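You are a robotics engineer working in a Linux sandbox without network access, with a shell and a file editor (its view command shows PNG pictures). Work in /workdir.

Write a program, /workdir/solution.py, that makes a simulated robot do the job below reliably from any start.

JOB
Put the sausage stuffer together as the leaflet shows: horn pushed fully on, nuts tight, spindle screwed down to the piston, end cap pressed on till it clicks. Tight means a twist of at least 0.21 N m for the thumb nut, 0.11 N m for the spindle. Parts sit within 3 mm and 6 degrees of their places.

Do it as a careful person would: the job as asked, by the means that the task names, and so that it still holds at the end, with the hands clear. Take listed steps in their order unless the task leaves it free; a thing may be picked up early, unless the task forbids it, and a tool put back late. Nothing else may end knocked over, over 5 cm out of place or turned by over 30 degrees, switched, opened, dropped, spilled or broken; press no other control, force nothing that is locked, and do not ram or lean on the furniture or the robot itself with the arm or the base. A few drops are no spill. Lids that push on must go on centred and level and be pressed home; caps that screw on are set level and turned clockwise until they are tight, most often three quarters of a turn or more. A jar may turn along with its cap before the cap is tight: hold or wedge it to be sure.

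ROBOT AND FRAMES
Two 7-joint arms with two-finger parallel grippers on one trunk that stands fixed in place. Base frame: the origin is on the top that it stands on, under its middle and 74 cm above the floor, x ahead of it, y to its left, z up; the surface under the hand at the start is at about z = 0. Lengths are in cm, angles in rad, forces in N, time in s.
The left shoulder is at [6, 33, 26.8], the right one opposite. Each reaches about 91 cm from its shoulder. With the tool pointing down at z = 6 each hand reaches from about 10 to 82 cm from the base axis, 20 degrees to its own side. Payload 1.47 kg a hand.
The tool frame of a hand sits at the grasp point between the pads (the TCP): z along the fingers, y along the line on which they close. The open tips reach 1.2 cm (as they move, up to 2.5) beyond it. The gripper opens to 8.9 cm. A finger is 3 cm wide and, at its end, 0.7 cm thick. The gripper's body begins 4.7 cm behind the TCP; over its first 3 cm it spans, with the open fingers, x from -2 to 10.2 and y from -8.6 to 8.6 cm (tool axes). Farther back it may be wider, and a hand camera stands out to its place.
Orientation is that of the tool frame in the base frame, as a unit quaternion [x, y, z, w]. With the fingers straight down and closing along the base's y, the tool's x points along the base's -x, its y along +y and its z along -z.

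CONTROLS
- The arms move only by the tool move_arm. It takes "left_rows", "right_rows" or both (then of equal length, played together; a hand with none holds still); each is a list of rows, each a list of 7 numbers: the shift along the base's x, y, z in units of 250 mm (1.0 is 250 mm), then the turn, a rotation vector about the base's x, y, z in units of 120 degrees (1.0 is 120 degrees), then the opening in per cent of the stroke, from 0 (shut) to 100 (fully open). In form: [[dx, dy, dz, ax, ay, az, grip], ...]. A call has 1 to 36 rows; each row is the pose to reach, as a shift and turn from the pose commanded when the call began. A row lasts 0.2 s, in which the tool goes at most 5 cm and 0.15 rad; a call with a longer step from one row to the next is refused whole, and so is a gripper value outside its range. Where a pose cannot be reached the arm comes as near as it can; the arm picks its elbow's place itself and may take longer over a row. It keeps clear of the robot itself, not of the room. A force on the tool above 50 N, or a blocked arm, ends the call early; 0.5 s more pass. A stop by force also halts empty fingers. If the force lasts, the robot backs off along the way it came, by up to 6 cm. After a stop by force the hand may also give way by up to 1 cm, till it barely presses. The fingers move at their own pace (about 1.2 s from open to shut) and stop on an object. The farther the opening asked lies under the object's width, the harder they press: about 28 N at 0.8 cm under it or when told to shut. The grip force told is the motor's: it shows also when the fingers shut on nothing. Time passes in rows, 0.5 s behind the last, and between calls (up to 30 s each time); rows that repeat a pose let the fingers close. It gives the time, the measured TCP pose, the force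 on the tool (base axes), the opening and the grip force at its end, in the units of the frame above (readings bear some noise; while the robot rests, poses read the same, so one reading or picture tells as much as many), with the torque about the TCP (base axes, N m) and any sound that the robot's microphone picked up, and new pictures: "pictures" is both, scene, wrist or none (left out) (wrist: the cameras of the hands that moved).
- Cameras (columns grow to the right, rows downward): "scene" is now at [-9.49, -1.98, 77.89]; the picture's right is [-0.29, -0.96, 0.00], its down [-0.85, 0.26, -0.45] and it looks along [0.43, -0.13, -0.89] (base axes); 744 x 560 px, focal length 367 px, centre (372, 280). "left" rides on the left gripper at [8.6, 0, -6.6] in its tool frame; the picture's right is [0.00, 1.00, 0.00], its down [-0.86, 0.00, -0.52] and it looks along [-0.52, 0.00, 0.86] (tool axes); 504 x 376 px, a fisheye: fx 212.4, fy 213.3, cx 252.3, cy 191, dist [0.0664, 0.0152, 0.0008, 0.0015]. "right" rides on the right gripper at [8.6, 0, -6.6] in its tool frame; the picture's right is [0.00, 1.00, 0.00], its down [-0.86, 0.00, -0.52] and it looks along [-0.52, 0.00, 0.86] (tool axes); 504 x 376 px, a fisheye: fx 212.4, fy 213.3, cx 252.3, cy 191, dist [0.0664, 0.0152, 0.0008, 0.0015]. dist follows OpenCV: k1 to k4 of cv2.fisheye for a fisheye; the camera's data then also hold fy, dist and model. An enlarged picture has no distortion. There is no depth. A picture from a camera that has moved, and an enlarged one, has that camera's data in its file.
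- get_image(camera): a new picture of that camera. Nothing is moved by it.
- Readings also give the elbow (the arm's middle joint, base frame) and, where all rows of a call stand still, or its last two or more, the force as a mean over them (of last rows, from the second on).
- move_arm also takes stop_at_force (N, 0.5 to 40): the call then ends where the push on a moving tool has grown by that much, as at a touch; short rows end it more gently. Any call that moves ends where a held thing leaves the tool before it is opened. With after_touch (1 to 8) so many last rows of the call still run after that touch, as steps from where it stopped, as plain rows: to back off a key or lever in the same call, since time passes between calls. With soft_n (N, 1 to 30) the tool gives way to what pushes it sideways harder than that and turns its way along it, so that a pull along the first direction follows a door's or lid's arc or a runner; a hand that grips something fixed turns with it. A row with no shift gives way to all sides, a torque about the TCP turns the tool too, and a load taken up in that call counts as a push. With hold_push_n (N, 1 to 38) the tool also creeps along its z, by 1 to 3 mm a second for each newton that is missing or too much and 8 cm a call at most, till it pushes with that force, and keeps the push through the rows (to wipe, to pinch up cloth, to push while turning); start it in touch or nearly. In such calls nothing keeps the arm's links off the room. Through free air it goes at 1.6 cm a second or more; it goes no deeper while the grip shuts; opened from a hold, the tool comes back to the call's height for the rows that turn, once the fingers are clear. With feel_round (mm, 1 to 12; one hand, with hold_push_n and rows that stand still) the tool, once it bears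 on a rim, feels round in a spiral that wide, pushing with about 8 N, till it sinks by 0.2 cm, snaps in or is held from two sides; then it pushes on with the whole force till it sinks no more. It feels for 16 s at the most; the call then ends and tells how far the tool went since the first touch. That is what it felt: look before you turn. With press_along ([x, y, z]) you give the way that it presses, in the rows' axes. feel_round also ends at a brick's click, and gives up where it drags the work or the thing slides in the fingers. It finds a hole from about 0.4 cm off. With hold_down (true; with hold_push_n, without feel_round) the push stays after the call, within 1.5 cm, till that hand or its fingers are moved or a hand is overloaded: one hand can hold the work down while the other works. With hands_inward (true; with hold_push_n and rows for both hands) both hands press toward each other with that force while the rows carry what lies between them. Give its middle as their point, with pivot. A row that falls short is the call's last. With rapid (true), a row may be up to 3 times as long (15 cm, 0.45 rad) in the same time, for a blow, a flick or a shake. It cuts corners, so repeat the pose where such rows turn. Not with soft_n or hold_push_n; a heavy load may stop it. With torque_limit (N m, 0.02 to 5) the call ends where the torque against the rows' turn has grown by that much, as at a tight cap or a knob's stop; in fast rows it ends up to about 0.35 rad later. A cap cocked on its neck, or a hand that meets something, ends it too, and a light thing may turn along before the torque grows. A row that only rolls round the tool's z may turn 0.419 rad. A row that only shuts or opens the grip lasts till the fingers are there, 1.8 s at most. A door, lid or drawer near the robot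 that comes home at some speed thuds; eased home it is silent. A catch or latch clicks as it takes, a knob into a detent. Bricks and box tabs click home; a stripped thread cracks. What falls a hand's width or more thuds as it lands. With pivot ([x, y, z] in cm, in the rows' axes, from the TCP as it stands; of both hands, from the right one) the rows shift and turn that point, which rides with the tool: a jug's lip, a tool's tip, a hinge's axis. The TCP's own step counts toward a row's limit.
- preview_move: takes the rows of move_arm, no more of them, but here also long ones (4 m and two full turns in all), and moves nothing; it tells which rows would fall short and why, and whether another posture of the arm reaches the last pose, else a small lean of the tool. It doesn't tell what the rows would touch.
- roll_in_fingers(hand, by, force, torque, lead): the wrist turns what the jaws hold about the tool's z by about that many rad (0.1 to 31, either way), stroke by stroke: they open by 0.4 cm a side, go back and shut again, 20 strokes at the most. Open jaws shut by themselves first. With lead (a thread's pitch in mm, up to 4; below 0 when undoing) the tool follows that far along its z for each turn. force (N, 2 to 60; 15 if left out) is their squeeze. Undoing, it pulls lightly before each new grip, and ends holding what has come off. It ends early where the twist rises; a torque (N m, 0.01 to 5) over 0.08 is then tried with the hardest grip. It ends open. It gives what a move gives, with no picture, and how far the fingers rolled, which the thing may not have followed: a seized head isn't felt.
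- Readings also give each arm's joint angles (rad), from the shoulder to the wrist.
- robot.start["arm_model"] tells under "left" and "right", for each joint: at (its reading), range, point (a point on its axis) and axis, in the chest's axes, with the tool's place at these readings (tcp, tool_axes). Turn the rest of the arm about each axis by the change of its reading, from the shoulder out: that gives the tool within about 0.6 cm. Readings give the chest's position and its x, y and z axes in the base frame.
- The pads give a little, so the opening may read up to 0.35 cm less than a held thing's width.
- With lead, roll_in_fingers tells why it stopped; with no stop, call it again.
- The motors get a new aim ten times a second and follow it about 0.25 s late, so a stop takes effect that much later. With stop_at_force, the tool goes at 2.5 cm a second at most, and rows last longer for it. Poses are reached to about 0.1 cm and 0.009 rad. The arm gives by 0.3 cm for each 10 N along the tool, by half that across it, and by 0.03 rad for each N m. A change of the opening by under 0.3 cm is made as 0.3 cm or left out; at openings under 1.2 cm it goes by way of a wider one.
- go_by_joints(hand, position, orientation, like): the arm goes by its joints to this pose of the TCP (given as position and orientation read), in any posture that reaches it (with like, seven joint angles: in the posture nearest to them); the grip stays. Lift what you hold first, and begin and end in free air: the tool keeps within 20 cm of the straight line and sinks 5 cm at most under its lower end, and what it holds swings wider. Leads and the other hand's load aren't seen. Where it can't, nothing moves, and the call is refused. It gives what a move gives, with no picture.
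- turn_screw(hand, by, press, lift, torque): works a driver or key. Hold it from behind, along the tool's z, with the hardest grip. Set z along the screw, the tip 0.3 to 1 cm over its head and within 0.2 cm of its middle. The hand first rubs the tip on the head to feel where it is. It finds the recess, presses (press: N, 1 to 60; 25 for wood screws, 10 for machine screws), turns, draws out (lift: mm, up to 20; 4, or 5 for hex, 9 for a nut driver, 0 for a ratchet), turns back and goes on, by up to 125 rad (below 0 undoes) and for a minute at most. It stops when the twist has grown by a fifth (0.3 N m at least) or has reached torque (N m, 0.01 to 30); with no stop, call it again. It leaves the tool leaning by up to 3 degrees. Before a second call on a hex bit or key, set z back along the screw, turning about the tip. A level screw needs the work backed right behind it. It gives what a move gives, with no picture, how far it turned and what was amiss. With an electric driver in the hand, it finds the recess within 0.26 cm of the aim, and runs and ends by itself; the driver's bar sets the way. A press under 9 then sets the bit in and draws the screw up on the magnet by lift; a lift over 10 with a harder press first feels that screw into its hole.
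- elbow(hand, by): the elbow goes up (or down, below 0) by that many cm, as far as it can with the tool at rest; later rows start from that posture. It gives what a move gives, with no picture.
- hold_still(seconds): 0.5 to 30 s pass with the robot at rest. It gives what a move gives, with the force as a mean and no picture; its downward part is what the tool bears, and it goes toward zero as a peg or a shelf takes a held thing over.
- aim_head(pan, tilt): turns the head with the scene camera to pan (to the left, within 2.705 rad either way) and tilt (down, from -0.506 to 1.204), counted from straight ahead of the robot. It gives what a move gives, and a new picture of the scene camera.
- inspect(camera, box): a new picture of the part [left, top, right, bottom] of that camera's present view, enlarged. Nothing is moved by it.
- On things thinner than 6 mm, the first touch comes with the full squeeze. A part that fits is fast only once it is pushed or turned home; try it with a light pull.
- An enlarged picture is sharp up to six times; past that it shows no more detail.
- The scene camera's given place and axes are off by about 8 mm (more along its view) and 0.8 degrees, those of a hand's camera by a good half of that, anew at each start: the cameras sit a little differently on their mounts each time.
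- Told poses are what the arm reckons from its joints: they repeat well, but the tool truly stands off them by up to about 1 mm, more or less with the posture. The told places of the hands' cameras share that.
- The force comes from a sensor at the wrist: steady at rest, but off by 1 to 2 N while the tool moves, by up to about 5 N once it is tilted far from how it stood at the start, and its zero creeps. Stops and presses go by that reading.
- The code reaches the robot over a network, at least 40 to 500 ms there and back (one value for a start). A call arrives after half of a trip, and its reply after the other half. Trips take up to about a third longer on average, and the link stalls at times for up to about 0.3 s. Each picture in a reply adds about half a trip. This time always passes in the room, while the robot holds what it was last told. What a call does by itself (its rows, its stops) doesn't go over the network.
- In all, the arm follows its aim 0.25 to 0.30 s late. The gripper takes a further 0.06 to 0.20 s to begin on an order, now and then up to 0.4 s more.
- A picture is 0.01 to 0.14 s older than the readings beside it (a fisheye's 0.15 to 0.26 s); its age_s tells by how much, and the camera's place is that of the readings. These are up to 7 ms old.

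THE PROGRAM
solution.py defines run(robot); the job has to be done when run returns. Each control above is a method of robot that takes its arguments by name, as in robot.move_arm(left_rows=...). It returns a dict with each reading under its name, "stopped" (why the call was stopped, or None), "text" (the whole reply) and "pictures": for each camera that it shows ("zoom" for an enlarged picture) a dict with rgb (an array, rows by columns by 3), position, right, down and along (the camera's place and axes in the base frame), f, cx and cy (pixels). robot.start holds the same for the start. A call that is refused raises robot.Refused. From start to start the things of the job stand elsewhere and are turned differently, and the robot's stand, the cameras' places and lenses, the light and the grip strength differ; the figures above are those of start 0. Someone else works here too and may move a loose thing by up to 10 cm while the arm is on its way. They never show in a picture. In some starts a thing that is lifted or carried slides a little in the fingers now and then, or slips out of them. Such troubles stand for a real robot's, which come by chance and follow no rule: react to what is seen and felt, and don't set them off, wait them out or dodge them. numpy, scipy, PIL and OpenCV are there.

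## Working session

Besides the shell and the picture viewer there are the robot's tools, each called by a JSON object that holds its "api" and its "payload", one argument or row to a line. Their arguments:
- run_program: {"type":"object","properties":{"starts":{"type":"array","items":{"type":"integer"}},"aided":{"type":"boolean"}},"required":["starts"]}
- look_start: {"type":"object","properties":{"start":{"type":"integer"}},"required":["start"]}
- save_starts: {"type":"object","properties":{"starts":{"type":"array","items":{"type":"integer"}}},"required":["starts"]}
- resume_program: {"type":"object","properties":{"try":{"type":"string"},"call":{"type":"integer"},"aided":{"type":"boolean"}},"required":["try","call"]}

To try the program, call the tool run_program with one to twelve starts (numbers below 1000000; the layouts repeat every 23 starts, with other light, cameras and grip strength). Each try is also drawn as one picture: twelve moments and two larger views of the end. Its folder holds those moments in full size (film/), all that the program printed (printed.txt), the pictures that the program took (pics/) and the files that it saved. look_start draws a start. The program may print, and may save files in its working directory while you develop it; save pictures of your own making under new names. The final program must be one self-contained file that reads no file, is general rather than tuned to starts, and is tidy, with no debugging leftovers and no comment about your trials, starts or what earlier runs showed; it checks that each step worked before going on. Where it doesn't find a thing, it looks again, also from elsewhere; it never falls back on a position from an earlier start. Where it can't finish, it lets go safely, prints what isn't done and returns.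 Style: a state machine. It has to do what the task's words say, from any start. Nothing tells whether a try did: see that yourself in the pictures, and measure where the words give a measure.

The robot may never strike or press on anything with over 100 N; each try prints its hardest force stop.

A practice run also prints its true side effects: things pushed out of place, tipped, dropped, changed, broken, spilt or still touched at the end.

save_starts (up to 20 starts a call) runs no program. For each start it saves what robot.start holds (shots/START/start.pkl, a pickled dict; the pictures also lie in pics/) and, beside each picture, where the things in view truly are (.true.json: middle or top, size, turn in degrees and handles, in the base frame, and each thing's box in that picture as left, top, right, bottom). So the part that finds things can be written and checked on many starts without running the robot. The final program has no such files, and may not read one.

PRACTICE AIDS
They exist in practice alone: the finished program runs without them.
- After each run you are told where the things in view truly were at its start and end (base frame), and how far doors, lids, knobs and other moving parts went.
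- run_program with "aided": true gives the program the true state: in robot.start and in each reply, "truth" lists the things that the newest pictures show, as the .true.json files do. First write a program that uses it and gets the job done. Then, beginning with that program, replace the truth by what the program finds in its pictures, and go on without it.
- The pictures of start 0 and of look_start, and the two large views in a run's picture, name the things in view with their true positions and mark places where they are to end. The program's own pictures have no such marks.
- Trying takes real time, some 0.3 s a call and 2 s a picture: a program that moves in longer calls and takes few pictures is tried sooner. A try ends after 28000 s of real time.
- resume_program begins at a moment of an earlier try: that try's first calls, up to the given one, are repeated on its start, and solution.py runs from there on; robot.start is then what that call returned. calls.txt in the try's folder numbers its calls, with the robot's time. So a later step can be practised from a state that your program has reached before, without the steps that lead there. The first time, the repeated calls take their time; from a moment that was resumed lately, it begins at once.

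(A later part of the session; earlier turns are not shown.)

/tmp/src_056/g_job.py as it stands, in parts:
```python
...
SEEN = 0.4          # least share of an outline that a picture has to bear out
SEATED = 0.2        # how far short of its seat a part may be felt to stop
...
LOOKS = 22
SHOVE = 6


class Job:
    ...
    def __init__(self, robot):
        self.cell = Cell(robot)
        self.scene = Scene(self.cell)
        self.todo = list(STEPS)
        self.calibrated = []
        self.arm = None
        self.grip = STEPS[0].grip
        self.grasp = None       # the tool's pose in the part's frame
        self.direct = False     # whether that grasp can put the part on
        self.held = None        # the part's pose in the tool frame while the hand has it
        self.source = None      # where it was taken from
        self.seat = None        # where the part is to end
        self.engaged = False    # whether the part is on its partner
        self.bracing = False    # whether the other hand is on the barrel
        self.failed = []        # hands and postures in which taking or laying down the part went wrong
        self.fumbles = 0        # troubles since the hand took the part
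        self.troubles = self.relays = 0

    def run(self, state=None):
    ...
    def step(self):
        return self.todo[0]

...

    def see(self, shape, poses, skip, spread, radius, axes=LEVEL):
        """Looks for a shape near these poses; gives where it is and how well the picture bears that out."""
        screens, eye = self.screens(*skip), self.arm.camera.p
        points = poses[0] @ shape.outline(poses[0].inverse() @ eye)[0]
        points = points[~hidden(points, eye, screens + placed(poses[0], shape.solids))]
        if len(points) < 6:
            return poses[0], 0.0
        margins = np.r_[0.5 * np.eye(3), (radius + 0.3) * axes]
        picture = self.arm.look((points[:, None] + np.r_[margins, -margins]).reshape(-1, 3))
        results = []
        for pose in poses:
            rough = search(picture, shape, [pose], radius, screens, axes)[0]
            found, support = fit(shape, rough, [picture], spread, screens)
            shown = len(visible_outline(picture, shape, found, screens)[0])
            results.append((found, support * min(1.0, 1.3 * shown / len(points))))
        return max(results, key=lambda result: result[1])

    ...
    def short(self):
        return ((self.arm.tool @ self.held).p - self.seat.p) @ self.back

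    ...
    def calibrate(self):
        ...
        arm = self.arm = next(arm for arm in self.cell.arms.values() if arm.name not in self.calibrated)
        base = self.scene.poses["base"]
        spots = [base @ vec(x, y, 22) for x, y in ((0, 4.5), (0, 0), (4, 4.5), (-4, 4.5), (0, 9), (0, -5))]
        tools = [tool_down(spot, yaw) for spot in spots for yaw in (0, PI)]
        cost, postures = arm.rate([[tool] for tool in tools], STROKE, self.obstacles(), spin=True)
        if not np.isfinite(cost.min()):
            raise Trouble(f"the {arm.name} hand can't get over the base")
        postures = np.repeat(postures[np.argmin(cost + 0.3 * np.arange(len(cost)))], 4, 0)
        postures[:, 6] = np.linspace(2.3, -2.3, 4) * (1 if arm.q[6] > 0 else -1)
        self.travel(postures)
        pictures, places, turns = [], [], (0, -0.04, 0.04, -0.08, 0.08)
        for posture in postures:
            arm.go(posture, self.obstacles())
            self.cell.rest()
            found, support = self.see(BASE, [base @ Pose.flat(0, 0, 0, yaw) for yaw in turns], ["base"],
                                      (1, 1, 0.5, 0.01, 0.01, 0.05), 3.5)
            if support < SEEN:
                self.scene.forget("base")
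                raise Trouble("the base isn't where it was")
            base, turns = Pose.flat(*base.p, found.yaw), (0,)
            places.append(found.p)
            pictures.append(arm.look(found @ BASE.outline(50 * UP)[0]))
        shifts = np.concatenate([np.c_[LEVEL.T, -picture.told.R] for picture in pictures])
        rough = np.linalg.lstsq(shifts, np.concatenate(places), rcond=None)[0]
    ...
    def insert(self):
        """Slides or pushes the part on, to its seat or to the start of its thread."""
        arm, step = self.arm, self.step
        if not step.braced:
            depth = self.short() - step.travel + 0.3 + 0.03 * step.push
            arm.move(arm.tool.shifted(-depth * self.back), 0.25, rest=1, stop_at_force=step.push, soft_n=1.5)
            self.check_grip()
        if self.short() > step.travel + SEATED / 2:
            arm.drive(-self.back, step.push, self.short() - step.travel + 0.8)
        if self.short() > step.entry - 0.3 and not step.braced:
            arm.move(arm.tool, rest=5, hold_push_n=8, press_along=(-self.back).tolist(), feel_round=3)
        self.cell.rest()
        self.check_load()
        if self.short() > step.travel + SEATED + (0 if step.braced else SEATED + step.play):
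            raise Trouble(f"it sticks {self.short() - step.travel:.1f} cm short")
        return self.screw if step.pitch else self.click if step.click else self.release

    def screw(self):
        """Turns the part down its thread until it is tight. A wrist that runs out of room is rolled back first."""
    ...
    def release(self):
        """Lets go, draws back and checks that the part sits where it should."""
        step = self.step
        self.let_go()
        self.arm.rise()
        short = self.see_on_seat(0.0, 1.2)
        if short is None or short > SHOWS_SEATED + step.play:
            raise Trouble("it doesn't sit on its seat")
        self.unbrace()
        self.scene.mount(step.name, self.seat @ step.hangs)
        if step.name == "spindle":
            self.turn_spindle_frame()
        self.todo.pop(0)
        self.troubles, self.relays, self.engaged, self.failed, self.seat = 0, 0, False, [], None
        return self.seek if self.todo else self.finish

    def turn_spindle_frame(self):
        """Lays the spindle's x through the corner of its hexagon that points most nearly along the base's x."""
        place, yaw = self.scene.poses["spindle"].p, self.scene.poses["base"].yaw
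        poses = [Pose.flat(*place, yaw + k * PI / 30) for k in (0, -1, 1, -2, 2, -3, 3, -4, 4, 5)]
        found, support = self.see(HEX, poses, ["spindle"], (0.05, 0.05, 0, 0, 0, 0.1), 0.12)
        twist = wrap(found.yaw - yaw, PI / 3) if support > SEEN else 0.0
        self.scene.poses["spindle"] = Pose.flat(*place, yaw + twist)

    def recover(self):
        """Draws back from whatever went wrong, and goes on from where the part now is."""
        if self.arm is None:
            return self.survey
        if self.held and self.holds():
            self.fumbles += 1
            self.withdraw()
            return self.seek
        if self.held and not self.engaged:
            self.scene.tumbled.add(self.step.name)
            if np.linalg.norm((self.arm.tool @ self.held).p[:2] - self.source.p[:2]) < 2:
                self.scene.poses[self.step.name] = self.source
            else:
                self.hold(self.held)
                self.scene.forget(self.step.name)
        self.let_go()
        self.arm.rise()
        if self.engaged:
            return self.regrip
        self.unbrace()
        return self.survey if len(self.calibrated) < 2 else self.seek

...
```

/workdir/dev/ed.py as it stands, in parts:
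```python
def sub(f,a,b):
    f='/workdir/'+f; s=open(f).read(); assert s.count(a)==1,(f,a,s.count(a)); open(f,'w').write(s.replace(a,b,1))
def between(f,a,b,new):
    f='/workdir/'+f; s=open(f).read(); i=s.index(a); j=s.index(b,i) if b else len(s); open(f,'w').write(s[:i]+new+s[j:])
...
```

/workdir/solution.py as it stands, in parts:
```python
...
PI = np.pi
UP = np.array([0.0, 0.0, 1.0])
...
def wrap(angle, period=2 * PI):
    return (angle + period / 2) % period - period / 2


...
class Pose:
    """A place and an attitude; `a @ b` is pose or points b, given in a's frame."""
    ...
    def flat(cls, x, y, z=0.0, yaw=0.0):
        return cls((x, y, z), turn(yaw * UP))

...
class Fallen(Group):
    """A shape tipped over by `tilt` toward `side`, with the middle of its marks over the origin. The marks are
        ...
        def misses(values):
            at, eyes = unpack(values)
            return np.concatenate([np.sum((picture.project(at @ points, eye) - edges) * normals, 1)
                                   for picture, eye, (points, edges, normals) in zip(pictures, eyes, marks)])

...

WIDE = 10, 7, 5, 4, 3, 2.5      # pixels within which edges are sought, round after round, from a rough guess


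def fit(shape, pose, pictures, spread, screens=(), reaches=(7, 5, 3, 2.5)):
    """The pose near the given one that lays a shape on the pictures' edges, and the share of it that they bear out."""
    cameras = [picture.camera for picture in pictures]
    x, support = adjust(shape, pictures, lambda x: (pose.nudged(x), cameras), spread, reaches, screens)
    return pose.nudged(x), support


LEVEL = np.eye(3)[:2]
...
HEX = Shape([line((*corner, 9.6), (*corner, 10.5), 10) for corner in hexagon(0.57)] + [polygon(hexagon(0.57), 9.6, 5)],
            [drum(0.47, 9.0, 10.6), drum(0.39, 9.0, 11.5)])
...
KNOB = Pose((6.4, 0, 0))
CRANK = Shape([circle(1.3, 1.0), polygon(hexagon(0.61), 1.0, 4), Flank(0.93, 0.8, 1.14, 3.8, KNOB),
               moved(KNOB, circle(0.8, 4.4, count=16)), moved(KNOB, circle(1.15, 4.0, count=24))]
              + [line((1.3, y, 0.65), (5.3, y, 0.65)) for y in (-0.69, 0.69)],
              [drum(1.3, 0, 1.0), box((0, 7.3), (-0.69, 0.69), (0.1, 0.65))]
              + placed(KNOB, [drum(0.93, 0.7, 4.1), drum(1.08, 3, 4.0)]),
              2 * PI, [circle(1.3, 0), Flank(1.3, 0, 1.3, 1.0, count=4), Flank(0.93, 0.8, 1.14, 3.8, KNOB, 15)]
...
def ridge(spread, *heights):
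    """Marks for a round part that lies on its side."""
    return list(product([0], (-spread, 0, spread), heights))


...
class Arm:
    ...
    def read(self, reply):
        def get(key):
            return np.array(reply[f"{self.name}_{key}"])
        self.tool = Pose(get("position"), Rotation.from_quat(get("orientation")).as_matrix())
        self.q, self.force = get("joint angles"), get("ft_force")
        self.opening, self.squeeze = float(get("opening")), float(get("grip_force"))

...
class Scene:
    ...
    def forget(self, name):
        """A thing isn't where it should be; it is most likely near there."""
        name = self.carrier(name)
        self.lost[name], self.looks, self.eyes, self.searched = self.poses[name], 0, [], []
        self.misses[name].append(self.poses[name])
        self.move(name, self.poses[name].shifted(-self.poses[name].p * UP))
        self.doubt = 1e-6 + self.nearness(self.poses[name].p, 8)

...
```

View /workdir/pics/s.png

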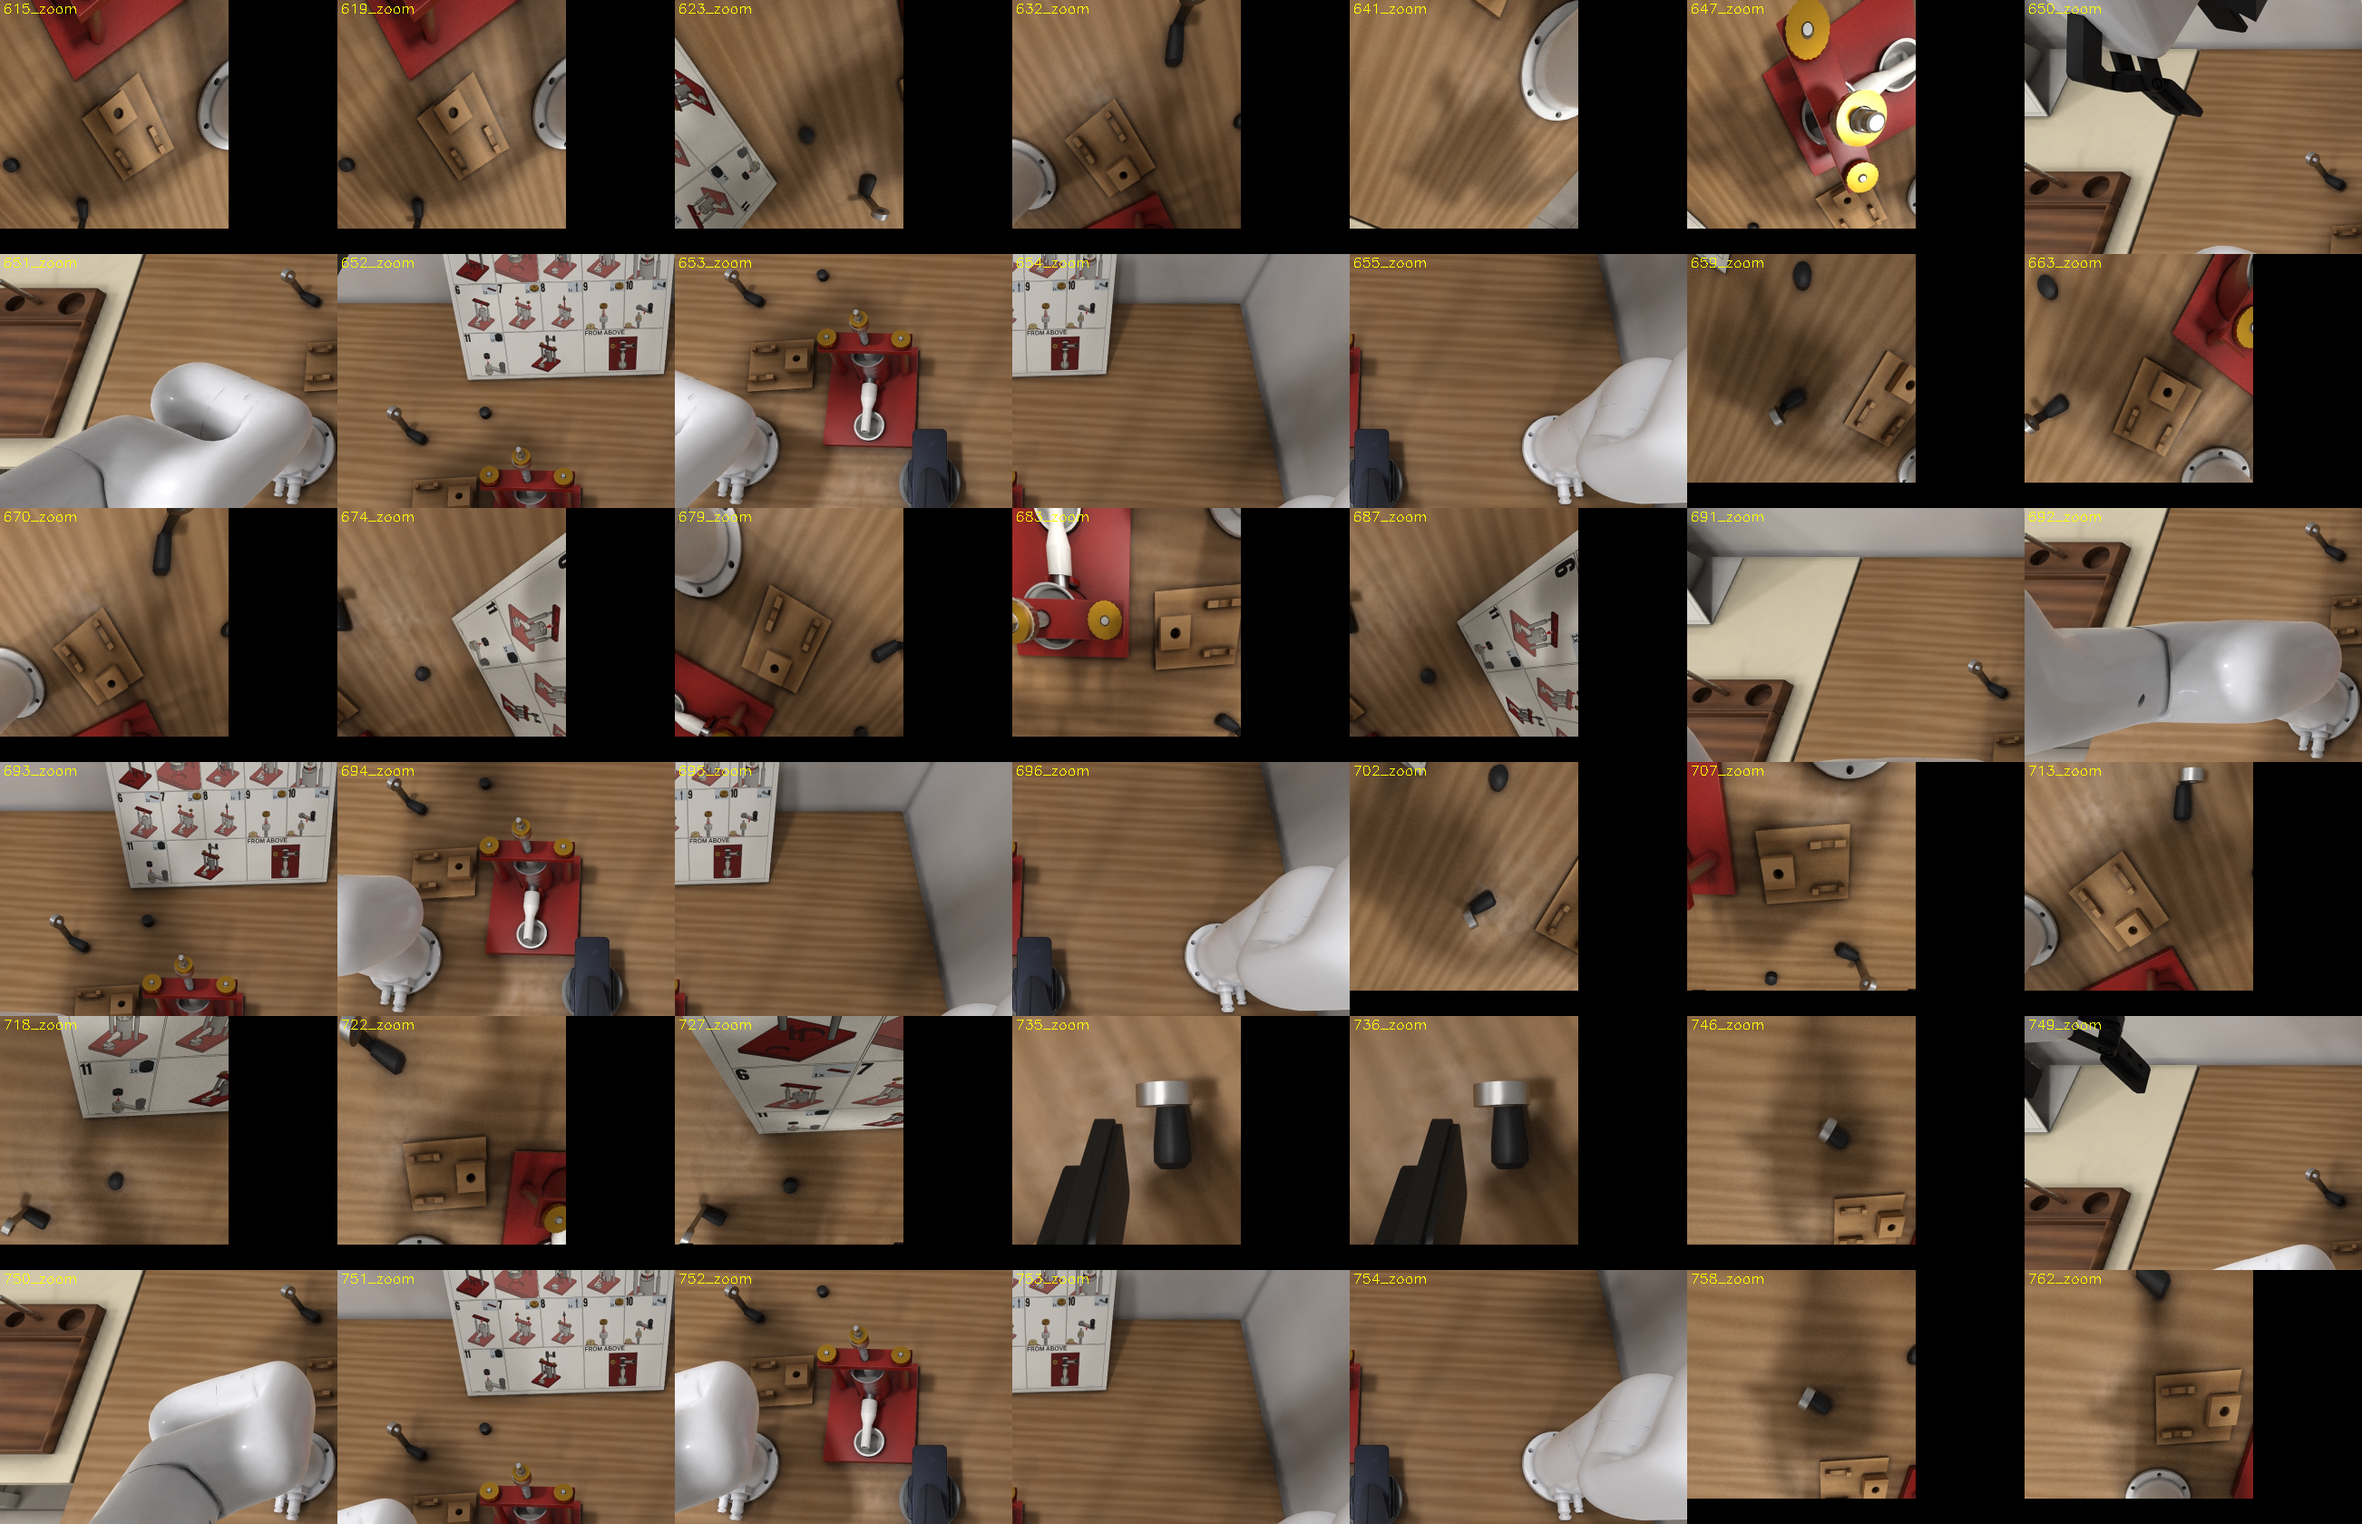

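```bash
cd /workdir; sed -n 104,136p src/c_parts.py; sed -n '/^class Grip/,/^STEPS/p' src/c_parts.py; sed -n '345,420p' src/b_pictures.py
```

```text
def ridge(spread, *heights):
    """Marks for a round part that lies on its side."""
    return list(product([0], (-spread, 0, spread), heights))


NUT_FALLS = [Fallen(NUT, PI / 2, [(0.95 * UP, 3.0), (0.7 * UP, 1.4, "along")], brass=ridge(0.8, 0.7, 1.2)),
             Fallen(NUT, PI, [(0.95 * UP, 3.0)], brass=dots(1.1, 0.9))]
FALLS = {
    "dish": [Fallen(DISH, 1.4, [(1.1 * UP, 5.0), (1.1 * UP, 2.2, "along")], light=ridge(1.2, 0.4, 1.6)),
             Fallen(DISH, PI, [(1.1 * UP, 5.0)], light=dots(1.7, 0))],
    "barrel": [Fallen(BARREL, PI / 2, [(7 * UP, 6.0), (8.5 * UP, 6.0)], side,
                      light=np.r_[line((0, 0, 0), (0, 0, 10), 6)[0], line((0, -3, 4.2), (0, -7, 4.2), 3)[0]])
               for side in np.linspace(-0.37, PI + 0.37, 13)],      # it can roll till its spout touches down
    "horn": [Fallen(HORN, HORN_DROOP, [], -PI / 2,
                    light=list(product((-0.6, 0.6), (2, 3.6), [0])) + [(0, y, 0) for y in (-0.5, -2, -3.6)])],
    "piston": [Fallen(PISTON, tilt, [(3 * UP, 1.8), (0.6 * UP, 5.28)],
                      light=ridge(1.5, 0.6) + [(0, 0, 2.8), (0, 0, 3.6)]) for tilt in (PI / 2, 2.11)],
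    "crossbar": [Fallen(CROSSBAR, PI / 2, [(vec(x, 0, 0.6), 1.2, "along") for x in (0, -3.5, 3.5)], PI / 2,
                        red=[(x, 0, 0.6) for x in (-7, -4, -1.5, 1.5, 4, 7)])],
    "first nut": NUT_FALLS, "second nut": NUT_FALLS,
    "spindle": [Fallen(SPINDLE, 1.465, [(8.2 * UP, 2.8), (5 * UP, 1.2)],
                       light=ridge(0.7, 8.2) + [(0, 0, z) for z in (4.5, 6, 9.8)])],
    "ring": [Fallen(RING, PI / 2, [(0.4 * UP, 2.6), (0.4 * UP, 0.8, "along")], brass=ridge(0.7, 0.25, 0.55))],
    "crank": [Fallen(CRANK, 1.47, [(KNOB @ (2.6 * UP), 2.2), (vec(3.2, 0, 0.4), 0.6, "along")], side,
                     black=KNOB @ list(product((-0.4, 0.4), [0], (2, 3.4))),
                     light=[(x, 0, 0.4) for x in (-0.6, 0, 0.6, 2.5)]) for side in (-PI / 2, PI / 2)],
    "cap": [Fallen(CAP, PI / 2, [(0.8 * UP, 2.2), (0.9 * UP, 1.8, "along")], black=ridge(0.5, 0.4, 1.2)),
            Fallen(CAP, PI, [(0.8 * UP, 2.2)], black=dots(0.7, 0.5))],
}


class Grip:
    """A place where a part can be held: the point between the finger tips, and the part's width there."""
    tips: tuple
    width: float
    yaws: tuple = (0, PI / 12)    # directions of the hand, besides the turns that leave the part the same
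    corner: float = 0.8           # a leaning hand takes the part this far toward the pads' lower corner
    slack: float = 1.4            # how much wider the fingers open to let it go
    shut: float = 0.0
    leans: tuple = LEANS
    penalty: float = 0.0

    @property
    def gape(self):
        """The opening with which the hand goes over the part."""
        return min(self.width + 1.4, STROKE)

    @property
    def loose(self):
        return min(self.width + self.slack, STROKE)

    def grasps(self, leans):
        """Tool poses in the part's frame."""
        return [tool_down(self.tips + (1.5 - self.corner) * abs(np.sin(lean)) * UP, yaw, lean)
                @ Pose((-self.corner * np.sign(lean), 0, -finger_reach(self.width)))
                for lean, yaw in product(leans, self.yaws)]


@dataclass(eq=False)
class Rescue(Grip):
    """A grip on a part that lies in the pose `lies`. The pads are centred on the point, as far as the table lets
    them."""
    lies: Pose = Pose()

    def grasps(self, leans):
        point, tools = self.lies @ self.tips, []
        for lean, yaw in product(leans, self.yaws):
            slope = abs(np.sin(lean))
            aside = np.clip(1.5 - (point[2] - 0.6) / max(slope, 0.01), 0, 0.9)
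            bottom = point[2] - 0.5 * np.cos(lean) - (1.5 - aside) * slope
            tool = tool_down(point + max(0.15 - bottom, 0) * UP, yaw, lean)
            tools.append(self.lies.inverse() @ tool @ Pose((-aside * np.sign(lean), 0, 0.5 - finger_reach(self.width))))
        return tools


def rescues(fallen):
    return [Rescue(point, width, fallen.side + PI / 2 * len(along) + vec(0, PI), lies=fallen.lies,
                   leans=LEANS[:3] if along else LEANS + (-0.95, 0.95), penalty=4 * len(along))
            for point, width, *along in fallen.holds]


RESCUES = {name: [grip for fallen in falls for grip in rescues(fallen)] for name, falls in FALLS.items()}


@dataclass(eq=False)
class Step:
    """How one part goes on. Distances "short" of the seat are counted along `back`, in the part's frame."""
    name: str
    partners: tuple           # what it goes on; the seat is given in the frame of the first
    seat: tuple
    entry: float              # this far short it first meets its partner
    standoff: float           # from this far short the hand looks at both
    grip: Grip                # how it is held to be put on
    spare: tuple = ()         # other grips by which it can be picked up
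    alike: list = field(default_factory=lambda: spins(12))    # turns that leave it the same
    leans: tuple = (0,)       # leans of the hand with which it can be put on
    back: tuple = (0, 0, 1)
    aside: float = 0.0        # how far along y it is held aside for the look at its partner
    play: float = 0.0         # how far it can shift sideways in its seat
    wobble: float = 0.005     # how far it can roll between the pads
    push: float = 10.0        # the force with which it goes on
    click: float = 0.0        # the force on its top that then makes it click
    pitch: float = 0.0        # of its thread, which takes it down the last `travel` cm
    travel: float = 0.0
    torque: float = 0.0
    lies: tuple = (0, 0, 0)   # the turn with which it lies on the table
    relay: float = 9.0        # the cost of laying it down to take it anew
    hangs: Pose = Pose()      # how it hangs in its seat until the next part clamps it
    braced: bool = False      # whether it is a push fit, for which the other hand has to hold the barrel

    @property
    def shape(self):
        return SHAPES[self.name]


NUT_STEP = dict(partners=("base", "crossbar"), entry=1.6, standoff=5.6, grip=Grip((0, 0, 0.3), 3.0),
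                pitch=0.125, travel=0.8, torque=0.33)
STEPS = [
    dark = picture.smooth[..., 1] < 0.74 * np.median(wood[:, 1])
    maps["meat"] |= maps["light"]       # glare and shade make it grey
    maps["black"], maps["light"] = maps["light"] & dark, maps["light"] & ~dark
    blur = 0.15 * picture.scale(table.mean(0))
    return {colour: cv2.GaussianBlur(shown * np.uint8(255), (0, 0), blur) for colour, shown in maps.items()}


def coloured(picture, maps, colour, points):
    """How much of a colour shows at each of these points, from 0 to 1."""
    pixels = picture.project(points)
    return sample(maps[colour], pixels) * picture.inside(pixels) / 255


def open_marks(shape, pose):
    """The marks of a shape that show from above, in their places."""
    marks = {colour: pose @ points for colour, points in shape.marks.items()}
    marks = {colour: points[~hidden(points, pose.p + 200 * UP, placed(pose, shape.solids))]
             for colour, points in marks.items()}
    return {colour: points for colour, points in marks.items() if len(points) > 2}


def colour_match(picture, maps, shape, pose, screens):
    """The share of a shape's marks that have their colour, for the colour that does worst."""
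    shares = []
    for colour, points in open_marks(shape, pose).items():
        shown = picture.inside(picture.project(points))
        shown &= ~hidden(points, picture.camera.p, placed(pose, shape.solids) + screens)
        shares.append(np.sum(shown * coloured(picture, maps, colour, points)) / max(shown.sum(), 0.6 * len(points)))
    return min(shares)


def proposals(picture, maps, shape, yaws, spots):
    """How well the colours on and round a shape fit, for each of these turns on each of these spots."""
    def share(colour, points, where):
        return coloured(picture, maps, colour, points + where[:, None]).mean(1) if len(where) else np.zeros(0)

    rim = shape.bounds(1.5)[[0, 2, 4, 6]] * vec(1, 1, 0)
    rim = np.r_[rim, (rim + rim[[1, 3, 0, 2]]) / 2]
    scores = np.zeros((len(yaws), len(spots)))
    for row, yaw in zip(scores, yaws):
        marks = open_marks(shape, Pose.flat(0, 0, 0, yaw))
        alive, score = np.arange(len(spots)), np.ones(len(spots))
        for colour, points in marks.items():
            for some, least in ((points[::3], 0.1), (points, 0.4)):
                match = share(colour, some, spots[alive])
                alive, score, match = alive[match > least], score[match > least], match[match > least]
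            score = np.minimum(score, match)
        around = 0 if "wood" in marks else share(next(iter(marks)), Pose.flat(0, 0, 0, yaw) @ rim, spots[alive])
        row[alive] = score * (1 - 0.8 * around)
    return scores


def sightings(picture, maps, shape, spots, screens):
    """Poses in which a shape may lie on these spots: proposed by its colours, then laid on the picture's edges.
    Each comes with the share of its outline that is borne out."""
    if shape.core:
        cores = sightings(picture, maps, shape.core, spots, screens)
        spots = np.array([pose.p for pose, support in cores if support > 0.35]).reshape(-1, 3)
    size, period = np.abs(shape.bounds()[:, :2]).max(), shape.period
    yaws = np.arange(0, max(period, 0.1), PI / 12)
    scores = proposals(picture, maps, shape, yaws, spots)
    turns = np.linspace(-0.2, 0.2, 3 + 2 * int(size / 2)) if period else (0,)
    large = size > 9        # enough to show how far the camera is off its told height and tilt
    rocking = 0.012 * large + 0.05 * (shape.lies.tilt > 0)
    spread = 0.5 + large, 0.5 + large, 1.2 * large, rocking, rocking, 0.1 * bool(period)
    found, least = [], max(0.3, 0.55 * scores.max(initial=0))
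    while scores.max(initial=0) > least and len(found) < 10:
        row, index = np.unravel_index(scores.argmax(), scores.shape)
        poses = [Pose.flat(*spots[index], yaws[row] + more) for more in turns]
        pose = search(picture, shape, poses, 0.7 + 0.15 * size, screens)[0]
        pose, support = fit(shape, pose, [picture], spread, screens, WIDE if large else WIDE[3:])
        found.append((Pose.flat(*pose.p[:2], spots[index, 2], pose.yaw), support))
        scores[np.ix_(np.abs(wrap(yaws - yaws[row], period or 1)) < 0.4,
                      np.linalg.norm(spots - spots[index], axis=1) < 1.2 + 0.25 * size)] = 0
    return found
```

```bash
cd /workdir; cat dev/x10.py; sed -n 72,82p src/c_parts.py; cat dev/build.py; cat dev/wrap.py | head -80; sed -n '250,272p' src/c_parts.py
```

```text
_run=run
def run(robot):
    robot.start["pictures"] = {name: robot.get_image(camera=name)["pictures"][name] for name in ("scene", "left", "right")}
    _run(robot)
def experiment(j):
    j.scene.lost["dish"] = Pose.flat(20,-38,0,0); j.scene.tumbled.add("dish")
    for a in j.cell.arms.values(): a.set_grip(STROKE)
    j.run()
KNOB = Pose((6.4, 0, 0))
CRANK = Shape([circle(1.3, 1.0), polygon(hexagon(0.61), 1.0, 4), Flank(0.93, 0.8, 1.14, 3.8, KNOB),
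               moved(KNOB, circle(0.8, 4.4, count=16)), moved(KNOB, circle(1.15, 4.0, count=24))]
              + [line((1.3, y, 0.65), (5.3, y, 0.65)) for y in (-0.69, 0.69)],
              [drum(1.3, 0, 1.0), box((0, 7.3), (-0.69, 0.69), (0.1, 0.65))]
              + placed(KNOB, [drum(0.93, 0.7, 4.1), drum(1.08, 3, 4.0)]),
              2 * PI, [circle(1.3, 0), Flank(1.3, 0, 1.3, 1.0, count=4), Flank(0.93, 0.8, 1.14, 3.8, KNOB, 15)]
              + [line((1.3, y, z), (7.3, y, z), 20) for y in (-0.69, 0.69) for z in (0.1, 0.7)],
              black=KNOB @ dots(0.6, 4.2), light=np.r_[dots(0.95, 1.0, 6), line((1, 0, 0.65), (5.5, 0, 0.65), 3)[0]])
CAP_TOP = 1.8
CAP = Shape([Flank(1.1, 0.1, 1.1, 1.3, count=5), Brow(1.1, 1.4), circle(1.1, 0.0)],
"""python dev/build.py final | dev [aid] [resume=022_start4:123] [stop=cap:align] [x=dev/x1.py]"""
import sys,glob,ast,re
src=''.join(open(f).read() for f in sorted(glob.glob('/workdir/src/*.py')))
a=sys.argv[1:]; o=dict(x.split('=') for x in a if '=' in x)
if a[0]!='final':
    states=re.findall(r'    def (\w+)\(self\)',src.split('# ---- states')[1]); states=[s for s in states if re.search(rf'self\.{s}\b(?!\()',src)]
    r=o.get('resume','').split(':')
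    src+=open('/workdir/dev/devlib.py').read()+f"\nAIDED={'aid' in a}; RESUME={(r[0],int(r[1])) if r[0] else None}; STOP={tuple(o['stop'].split(':')) if 'stop' in o else None}; STATES={states}\n"+open('/workdir/dev/wrap.py').read()
    if 'x' in o: src+=open('/workdir/'+o['x']).read()
ast.parse(src); open('/workdir/solution.py','w').write(src); print(len(src.split('\n')),'lines')


# ---- dev wrapper: logging, checkpoints, aided search
class Counted:
    def __init__(s,robot,start,n): s.r=robot; s.start=start; s.n=n; s.Refused=robot.Refused; s.t=0; s.truth={}; s.last=None
    def __getattr__(s,name):
        def f(**k):
            try: r=getattr(s.r,name)(**k)
            except s.Refused as e: log('   REFUSED',name,np.round(k.get('position',0),1),np.round(k.get('like',0),2),str(e)[:200]); raise
            s.n+=1; s.t=r.get('time',s.t); s.last=r
            if 'truth' in r: s.seen=r['truth']
            if name in('move_arm','roll_in_fingers','go_by_joints'):
                h=k.get('hand') or ('left' if 'left_rows' in k else 'right')
                snd=[l for l in r['text'].split('\n') if l.startswith('heard')]
                if r['stopped'] or snd or len(k)>1 and name!='go_by_joints' or sys._getframe(3).f_code.co_name=='drive':
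                    log(f"   #{s.n} {name} {h}",' '.join(f'{a}={np.round(np.array(b,float),2)}' for a,b in k.items() if 'rows' not in a and a!='hand'),'->',(r['stopped'] or '').split(';')[0].replace('stopped in','').replace('the force on the tool changed by as much as was asked','force'),np.round(r[h+'_position'],2),'F',r[h+'_ft_force'],'M',r[h+'_moment'],'open',r[h+'_opening'],r[h+'_grip_force'],*snd)
            return r
        return f
GRIPS=[g for s in STEPS for g in (s.grip,*s.spare,*RESCUES.get(s.name,()))]
LOG=open('log.txt','w')
def log(*a): print(*a,file=LOG,flush=True)
def enc(v):
    if isinstance(v,Pose): return ('@Pose',v.p,v.R)
    if isinstance(v,Arm): return ('@Arm',v.name)
    if isinstance(v,Step): return ('@Step',v.name)
    if isinstance(v,Grip): return ('@Grip',GRIPS.index(v))
    if isinstance(v,dict): return {k:enc(x) for k,x in v.items()}
    if isinstance(v,list): return [enc(x) for x in v]
    return v
def dec(v,cell):
    if isinstance(v,tuple) and v and isinstance(v[0],str):
        if v[0]=='@Pose': return Pose(v[1],v[2])
        if v[0]=='@Arm': return cell.arms[v[1]]
        if v[0]=='@Grip': return GRIPS[v[1]%len(GRIPS)]
        if v[0]=='@Step': return next(s for s in STEPS if s.name==v[1])
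    if isinstance(v,dict): return {k:dec(x,cell) for k,x in v.items()}
    if isinstance(v,list): return [dec(x,cell) for x in v]
    return v
def fields(o,*skip): return enc({k:v for k,v in o.__dict__.items() if k not in skip and not callable(v)})
def picdata(p): return dict(rgb=p.rgb.astype(np.uint8),told=(p.told.p,p.told.R),camera=(p.camera.p,p.camera.R),f=p.f,centre=p.centre)
_look=Arm.look
def look(s,p): LAST['pic']=_look(s,p); return LAST['pic']
Arm.look=look; LAST={}
def keep(j,shape,Q,skip,who):
    p=LAST.pop('pic',None); n=j.cell.robot.n; name=j.step.name if j.todo else 'end'
    if p is None: return
    im=p.rgb[:,:,::-1].astype(np.uint8).copy()
    for u in p.project(Q@visible_outline(p,shape,Q,j.screens(*skip))[0]): cv2.circle(im,tuple(int(v) for v in np.round(u*16)),16,(0,255,0),-1,cv2.LINE_AA,4)
    cv2.imwrite(f"v{n:04d}_{name.replace(' ','')}_{who}.jpg",im,[1,92])
    pickle.dump(dict(picdata(p),step=name,who=who,pose=(Q.p,Q.R),tool=(j.arm.tool.p,j.arm.tool.R),opening=j.arm.opening,poses=enc(j.scene.poses)),open(f'p{n:04d}.pkl','wb'))
class DevScene(Scene):
    def note(s,pic,kind,before):
        r=s.cell.robot; new=[k for k in before if k not in s.lost]
        log(f"   #{r.n} {kind} found",{k:(*s.poses[k].p.round(1).tolist(),int(np.degrees(s.poses[k].yaw)),int(np.degrees(s.poses[k].tilt))) for k in new},'lost',list(s.lost))
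        im=pic.rgb[:,:,::-1].astype(np.uint8).copy()
        for k in new:
            for u in pic.project(s.poses[k]@visible_outline(pic,s.figure(k),s.poses[k])[0]): cv2.circle(im,tuple(int(v) for v in np.round(u*16)),16,(0,255,0),-1,cv2.LINE_AA,4)
        cv2.imwrite(f"v{r.n:04d}_{kind}.jpg",im,[1,90])
        pickle.dump(dict(picdata(pic),q={h:a.q for h,a in s.cell.arms.items()},table=enc(s.cell.table),scene=fields(s,'cell'),before=enc(before),tools={h:enc(a.tool) for h,a in s.cell.arms.items()}),open(f'{kind[0] if kind=="hunt" else "m"}{r.n:04d}.pkl','wb'))
    def survey(s,pic): b=dict(s.lost); super().survey(pic); s.note(pic,'survey',b)
    def examine(s,pic,scr): b=dict(s.lost); super().examine(pic,scr); s.note(pic,'hunt',b)
class DevJob(Job):
    def see(s,shape,poses,*a,**k):
        Q,sup=super().see(shape,poses,*a,**k); d=poses[0].inverse()@Q; keep(s,shape,Q,a[0],sys._getframe(1).f_code.co_name)
        log(f"   #{s.cell.robot.n} {sys._getframe(1).f_code.co_name} sup {sup:.2f} d",d.p.round(2),np.degrees(turn_of(d.R)).round(1),'at',Q.p.round(2),round(np.degrees(Q.yaw),1)); return Q,sup
    def checkpoint(s,name):
        r=s.cell.robot; log(f"#{r.n} t={r.t:.0f} real={time.time()-T0:.0f} {s.step.name if s.todo else ''} {name} {s.arm.name if s.arm else ''}")
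        pickle.dump(dict(state=name,job=fields(s,'cell','scene'),scene=fields(s.scene,'cell'),table=enc(s.cell.table),head=s.cell.head,calls=s.cell.calls,
            arms={h:fields(a,'cell','chain','lens') for h,a in s.cell.arms.items()}),open(f'ck{r.n:04d}.pkl','wb'))
def traced(name):
    def f(s):
        s.checkpoint(name)
        if STOP and (s.step.name if s.todo else '',name)==STOP: return None
        try: return getattr(Job,name)(s)
        except Trouble as e: log('   TROUBLE',e); raise
    f.__name__=name; setattr(DevJob,name,f)
for _n in STATES: traced(_n)
def run(robot):
    global JOB,T0
    T0=time.time(); state=None
         spare=(Grip((0, 0, -0.5), 8.2, (0, PI), corner=0),)
         + tuple(Grip((0, 0.55, -0.9), 2.56, (side * PI / 2,), corner=0, leans=side * vec(0, -0.2, -0.35, -0.5),
                      penalty=8) for side in (-1, 1))
         + tuple(Grip((0, y, -0.5), width, (-PI / 2, PI / 2), corner=0, leans=LEANS[:5], penalty=16)
                 for y, width in ((3.4, 2.6), (-1.2, 1.55), (-3.2, 1.55))),
         alike=[Pose(R=turn(vec(0, roll, 0))) for roll in (0, -0.35, 0.35, -0.6, 0.6)], leans=LEANS[:5],
         back=(0, -1, 0), play=0.25, push=36, braced=True, lies=(HORN_DROOP, 0, 0)),
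    Step("piston", ("barrel",), (0, 0, 6.8), entry=3.2, standoff=8.5, grip=Grip((0, 0, 2.9), 1.8, slack=0.8)),
    Step("crossbar", ("base",), (0, AXIS_Y, SHOULDER), entry=2.8, standoff=6.8, grip=Grip((0, 0, 0.2), 3.2, (0,)),
         spare=tuple(Grip((x, 0, 0.2), 3.2, (0,), penalty=0.7 * abs(x)) for x in (-3, 3, -5.5, 5.5)),
         alike=spins(2), aside=6.0, push=12),
    Step("first nut", seat=(POST_X, AXIS_Y, 14.2), **NUT_STEP),
    Step("second nut", seat=(-POST_X, AXIS_Y, 14.2), **NUT_STEP),
    Step("spindle", ("crossbar",), (0, 0, -0.8), entry=2.0, standoff=5.0,
         grip=Grip((0, 0, 6.7), 2.8, (0, PI / 6), corner=0), alike=spins(6), leans=LEANS,
         pitch=0.175, travel=1.0, torque=0.22, lies=(0, 1.465, 0), relay=40),
    Step("ring", ("spindle",), (0, 0, 8.8), entry=2.8, standoff=6.8, grip=Grip((0, 0, 0.2), 2.6)),
    Step("crank", ("spindle", "ring"), (0, 0, 9.6), entry=2.0, standoff=6.0, grip=Grip((0, 0, 0.2), 2.32, (0, PI)),
         spare=(Grip(KNOB @ (1.8 * UP), 2.25, ALL_ROUND[::2], penalty=4.5),),
         alike=spins(1), aside=3.5, hangs=Pose((0, 0, 0.19), turn(vec(0, 0.15, 0)))),
    Step("cap", ("spindle", "crank"), (0, 0, 10.6), entry=1.0, standoff=5.0, grip=Grip((0, 0, 0.3), 2.2), click=38),
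]
```

```bash
cd /workdir; cat > /tmp/e1.py <<'E'
exec(open('/workdir/dev/ed.py').read())
sub(G,'''    def see(self, shape, poses, skip, spread, radius, axes=LEVEL):''','''    def see(self, shape, poses, skip, spread, radius, axes=LEVEL, reaches=NARROW):''')
sub(G,'''fit(shape, rough, [picture], spread, screens)
            shown''','''fit(shape, rough, [picture], spread, screens, reaches)
            shown''')
sub(B,'''WIDE = 10, 7, 5, 4, 3, 2.5      # pixels within which edges are sought, round after round, from a rough guess
''','''NARROW = 7, 5, 3, 2.5           # pixels within which edges are sought, round after round
WIDE = 10, 7, 5, 4, 3, 2.5      # the same from a rough guess
''')
sub(B,'''screens=(), reaches=(7, 5, 3, 2.5)):''','''screens=(), reaches=NARROW):''')
sub(G,'''(1, 1, 0.5, 0.01, 0.01, 0.05), 3.5)''','''(1, 1, 1, 0.02, 0.02, 0.05), 3.5, reaches=WIDE)''')
sub(G,'''np.linspace(2.3, -2.3, 4) * (1 if arm.q[6] > 0 else -1)''','''np.linspace(2.3, -2.3, 4) * (1 if arm.q[6] > 0 else -1) + 0.4 * np.sin(2 * self.troubles)''')
sub(F,'''        self.misses[name].append(self.poses[name])
''','''        if name != "base":      # nothing else can be taken for the base
            self.misses[name].append(self.poses[name])
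''')
sub(G,'''SHOVE = 6
''','''SHOVE = 6
TWISTS = np.radians([0, 8, -8, 16, -16, 24, -24, 30])   # tried in turn where the crank doesn't go onto the hexagon
''')
sub(G,'''        self.troubles = self.relays = 0
''','''        self.troubles = self.relays = self.jams = 0
''')
sub(G,'''(0 if step.braced else SEATED + step.play):
''','''(0 if step.braced else SEATED + step.play):
            if step.shape is CRANK and self.short() < step.entry - 0.5:
                self.twist_spindle(TWISTS[self.jams % len(TWISTS)])
                self.jams += 1
''')
between(G,'''    def turn_spindle_frame(self):''','''    def recover(self):''','''    def see_hexagon(self):
        """Lays the spindle's x through the corner of its hexagon that points most nearly along the base's x."""
        place, yaw = self.scene.poses["spindle"].p, self.scene.poses["base"].yaw
        poses = [Pose.flat(*place, yaw + k * PI / 30) for k in (0, -1, 1, -2, 2, -3, 3, -4, 4, 5)]
        found, support = self.see(HEX, poses, ["spindle"], (0.05, 0.05, 0, 0, 0, 0.1), 0.12)
        self.twist_spindle(wrap(found.yaw - yaw, PI / 3) if support > SEEN else 0.0)

    def twist_spindle(self, twist):
        poses = self.scene.poses
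        poses["spindle"] = Pose.flat(*poses["spindle"].p, poses["base"].yaw + twist)

''')
sub(G,'self.turn_spindle_frame()','self.see_hexagon()')
sub(C,'''for side in (-PI / 2, PI / 2)],
    "cap"''','''for side in (-PI / 2, PI / 2)]
    + [Fallen(CRANK, 1.5, [(0.5 * UP, 2.32)], black=KNOB @ list(product([0], (-0.4, 0.4), (2, 3.4))),
              light=ridge(0.5, 0.3, 0.7))],     # on its knob, with the hub up
    "cap"''')
E
python /tmp/e1.py; cat dev/ed.py; grep -n "def recover" src/g_job.py; python dev/build.py final; awk 'length>120' solution.py; diff old/final_056.py solution.py
```

```text
def sub(f,a,b):
    f='/workdir/'+f; s=open(f).read(); assert s.count(a)==1,(f,a,s.count(a)); open(f,'w').write(s.replace(a,b,1))
def between(f,a,b,new):
    f='/workdir/'+f; s=open(f).read(); i=s.index(a); j=s.index(b,i) if b else len(s); open(f,'w').write(s[:i]+new+s[j:])
A,B,C,D,E,F,G=['src/'+x for x in 'a_geometry.py b_pictures.py c_parts.py d_kinematics.py e_arm.py f_scene.py g_job.py'.split()]
682:    def recover(self):
2329 lines
418c418,419
< WIDE = 10, 7, 5, 4, 3, 2.5      # pixels within which edges are sought, round after round, from a rough guess
---
> NARROW = 7, 5, 3, 2.5           # pixels within which edges are sought, round after round
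> WIDE = 10, 7, 5, 4, 3, 2.5      # the same from a rough guess
421c422
< def fit(shape, pose, pictures, spread, screens=(), reaches=(7, 5, 3, 2.5)):
---
> def fit(shape, pose, pictures, spread, screens=(), reaches=NARROW):
681c682,684
<                      light=[(x, 0, 0.4) for x in (-0.6, 0, 0.6, 2.5)]) for side in (-PI / 2, PI / 2)],
---
>                      light=[(x, 0, 0.4) for x in (-0.6, 0, 0.6, 2.5)]) for side in (-PI / 2, PI / 2)]
>     + [Fallen(CRANK, 1.5, [(0.5 * UP, 2.32)], black=KNOB @ list(product([0], (-0.4, 0.4), (2, 3.4))),
>               light=ridge(0.5, 0.3, 0.7))],     # on its knob, with the hub up
1352c1355,1356
<         self.misses[name].append(self.poses[name])
---
>         if name != "base":      # nothing else can be taken for the base
>             self.misses[name].append(self.poses[name])
1566a1571
> TWISTS = np.radians([0, 8, -8, 16, -16, 24, -24, 30])   # tried in turn where the crank doesn't go onto the hexagon
1588c1593
<         self.troubles = self.relays = 0
---
>         self.troubles = self.relays = self.jams = 0
1619c1624
<     def see(self, shape, poses, skip, spread, radius, axes=LEVEL):
---
>     def see(self, shape, poses, skip, spread, radius, axes=LEVEL, reaches=NARROW):
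1631c1636
<             found, support = fit(shape, rough, [picture], spread, screens)
---
>             found, support = fit(shape, rough, [picture], spread, screens, reaches)
1985c1990
<         postures[:, 6] = np.linspace(2.3, -2.3, 4) * (1 if arm.q[6] > 0 else -1)
---
>         postures[:, 6] = np.linspace(2.3, -2.3, 4) * (1 if arm.q[6] > 0 else -1) + 0.4 * np.sin(2 * self.troubles)
1992c1997
<                                       (1, 1, 0.5, 0.01, 0.01, 0.05), 3.5)
---
>                                       (1, 1, 1, 0.02, 0.02, 0.05), 3.5, reaches=WIDE)
2164a2170,2172
>             if step.shape is CRANK and self.short() < step.entry - 0.5:
>                 self.twist_spindle(TWISTS[self.jams % len(TWISTS)])
>                 self.jams += 1
2218c2226
<             self.turn_spindle_frame()
---
>             self.see_hexagon()
2223c2231
<     def turn_spindle_frame(self):
---
>     def see_hexagon(self):
2228,2229c2236,2240
<         twist = wrap(found.yaw - yaw, PI / 3) if support > SEEN else 0.0
<         self.scene.poses["spindle"] = Pose.flat(*place, yaw + twist)
---
>         self.twist_spindle(wrap(found.yaw - yaw, PI / 3) if support > SEEN else 0.0)
> 
>     def twist_spindle(self, twist):
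>         poses = self.scene.poses
>         poses["spindle"] = Pose.flat(*poses["spindle"].p, poses["base"].yaw + twist)
```

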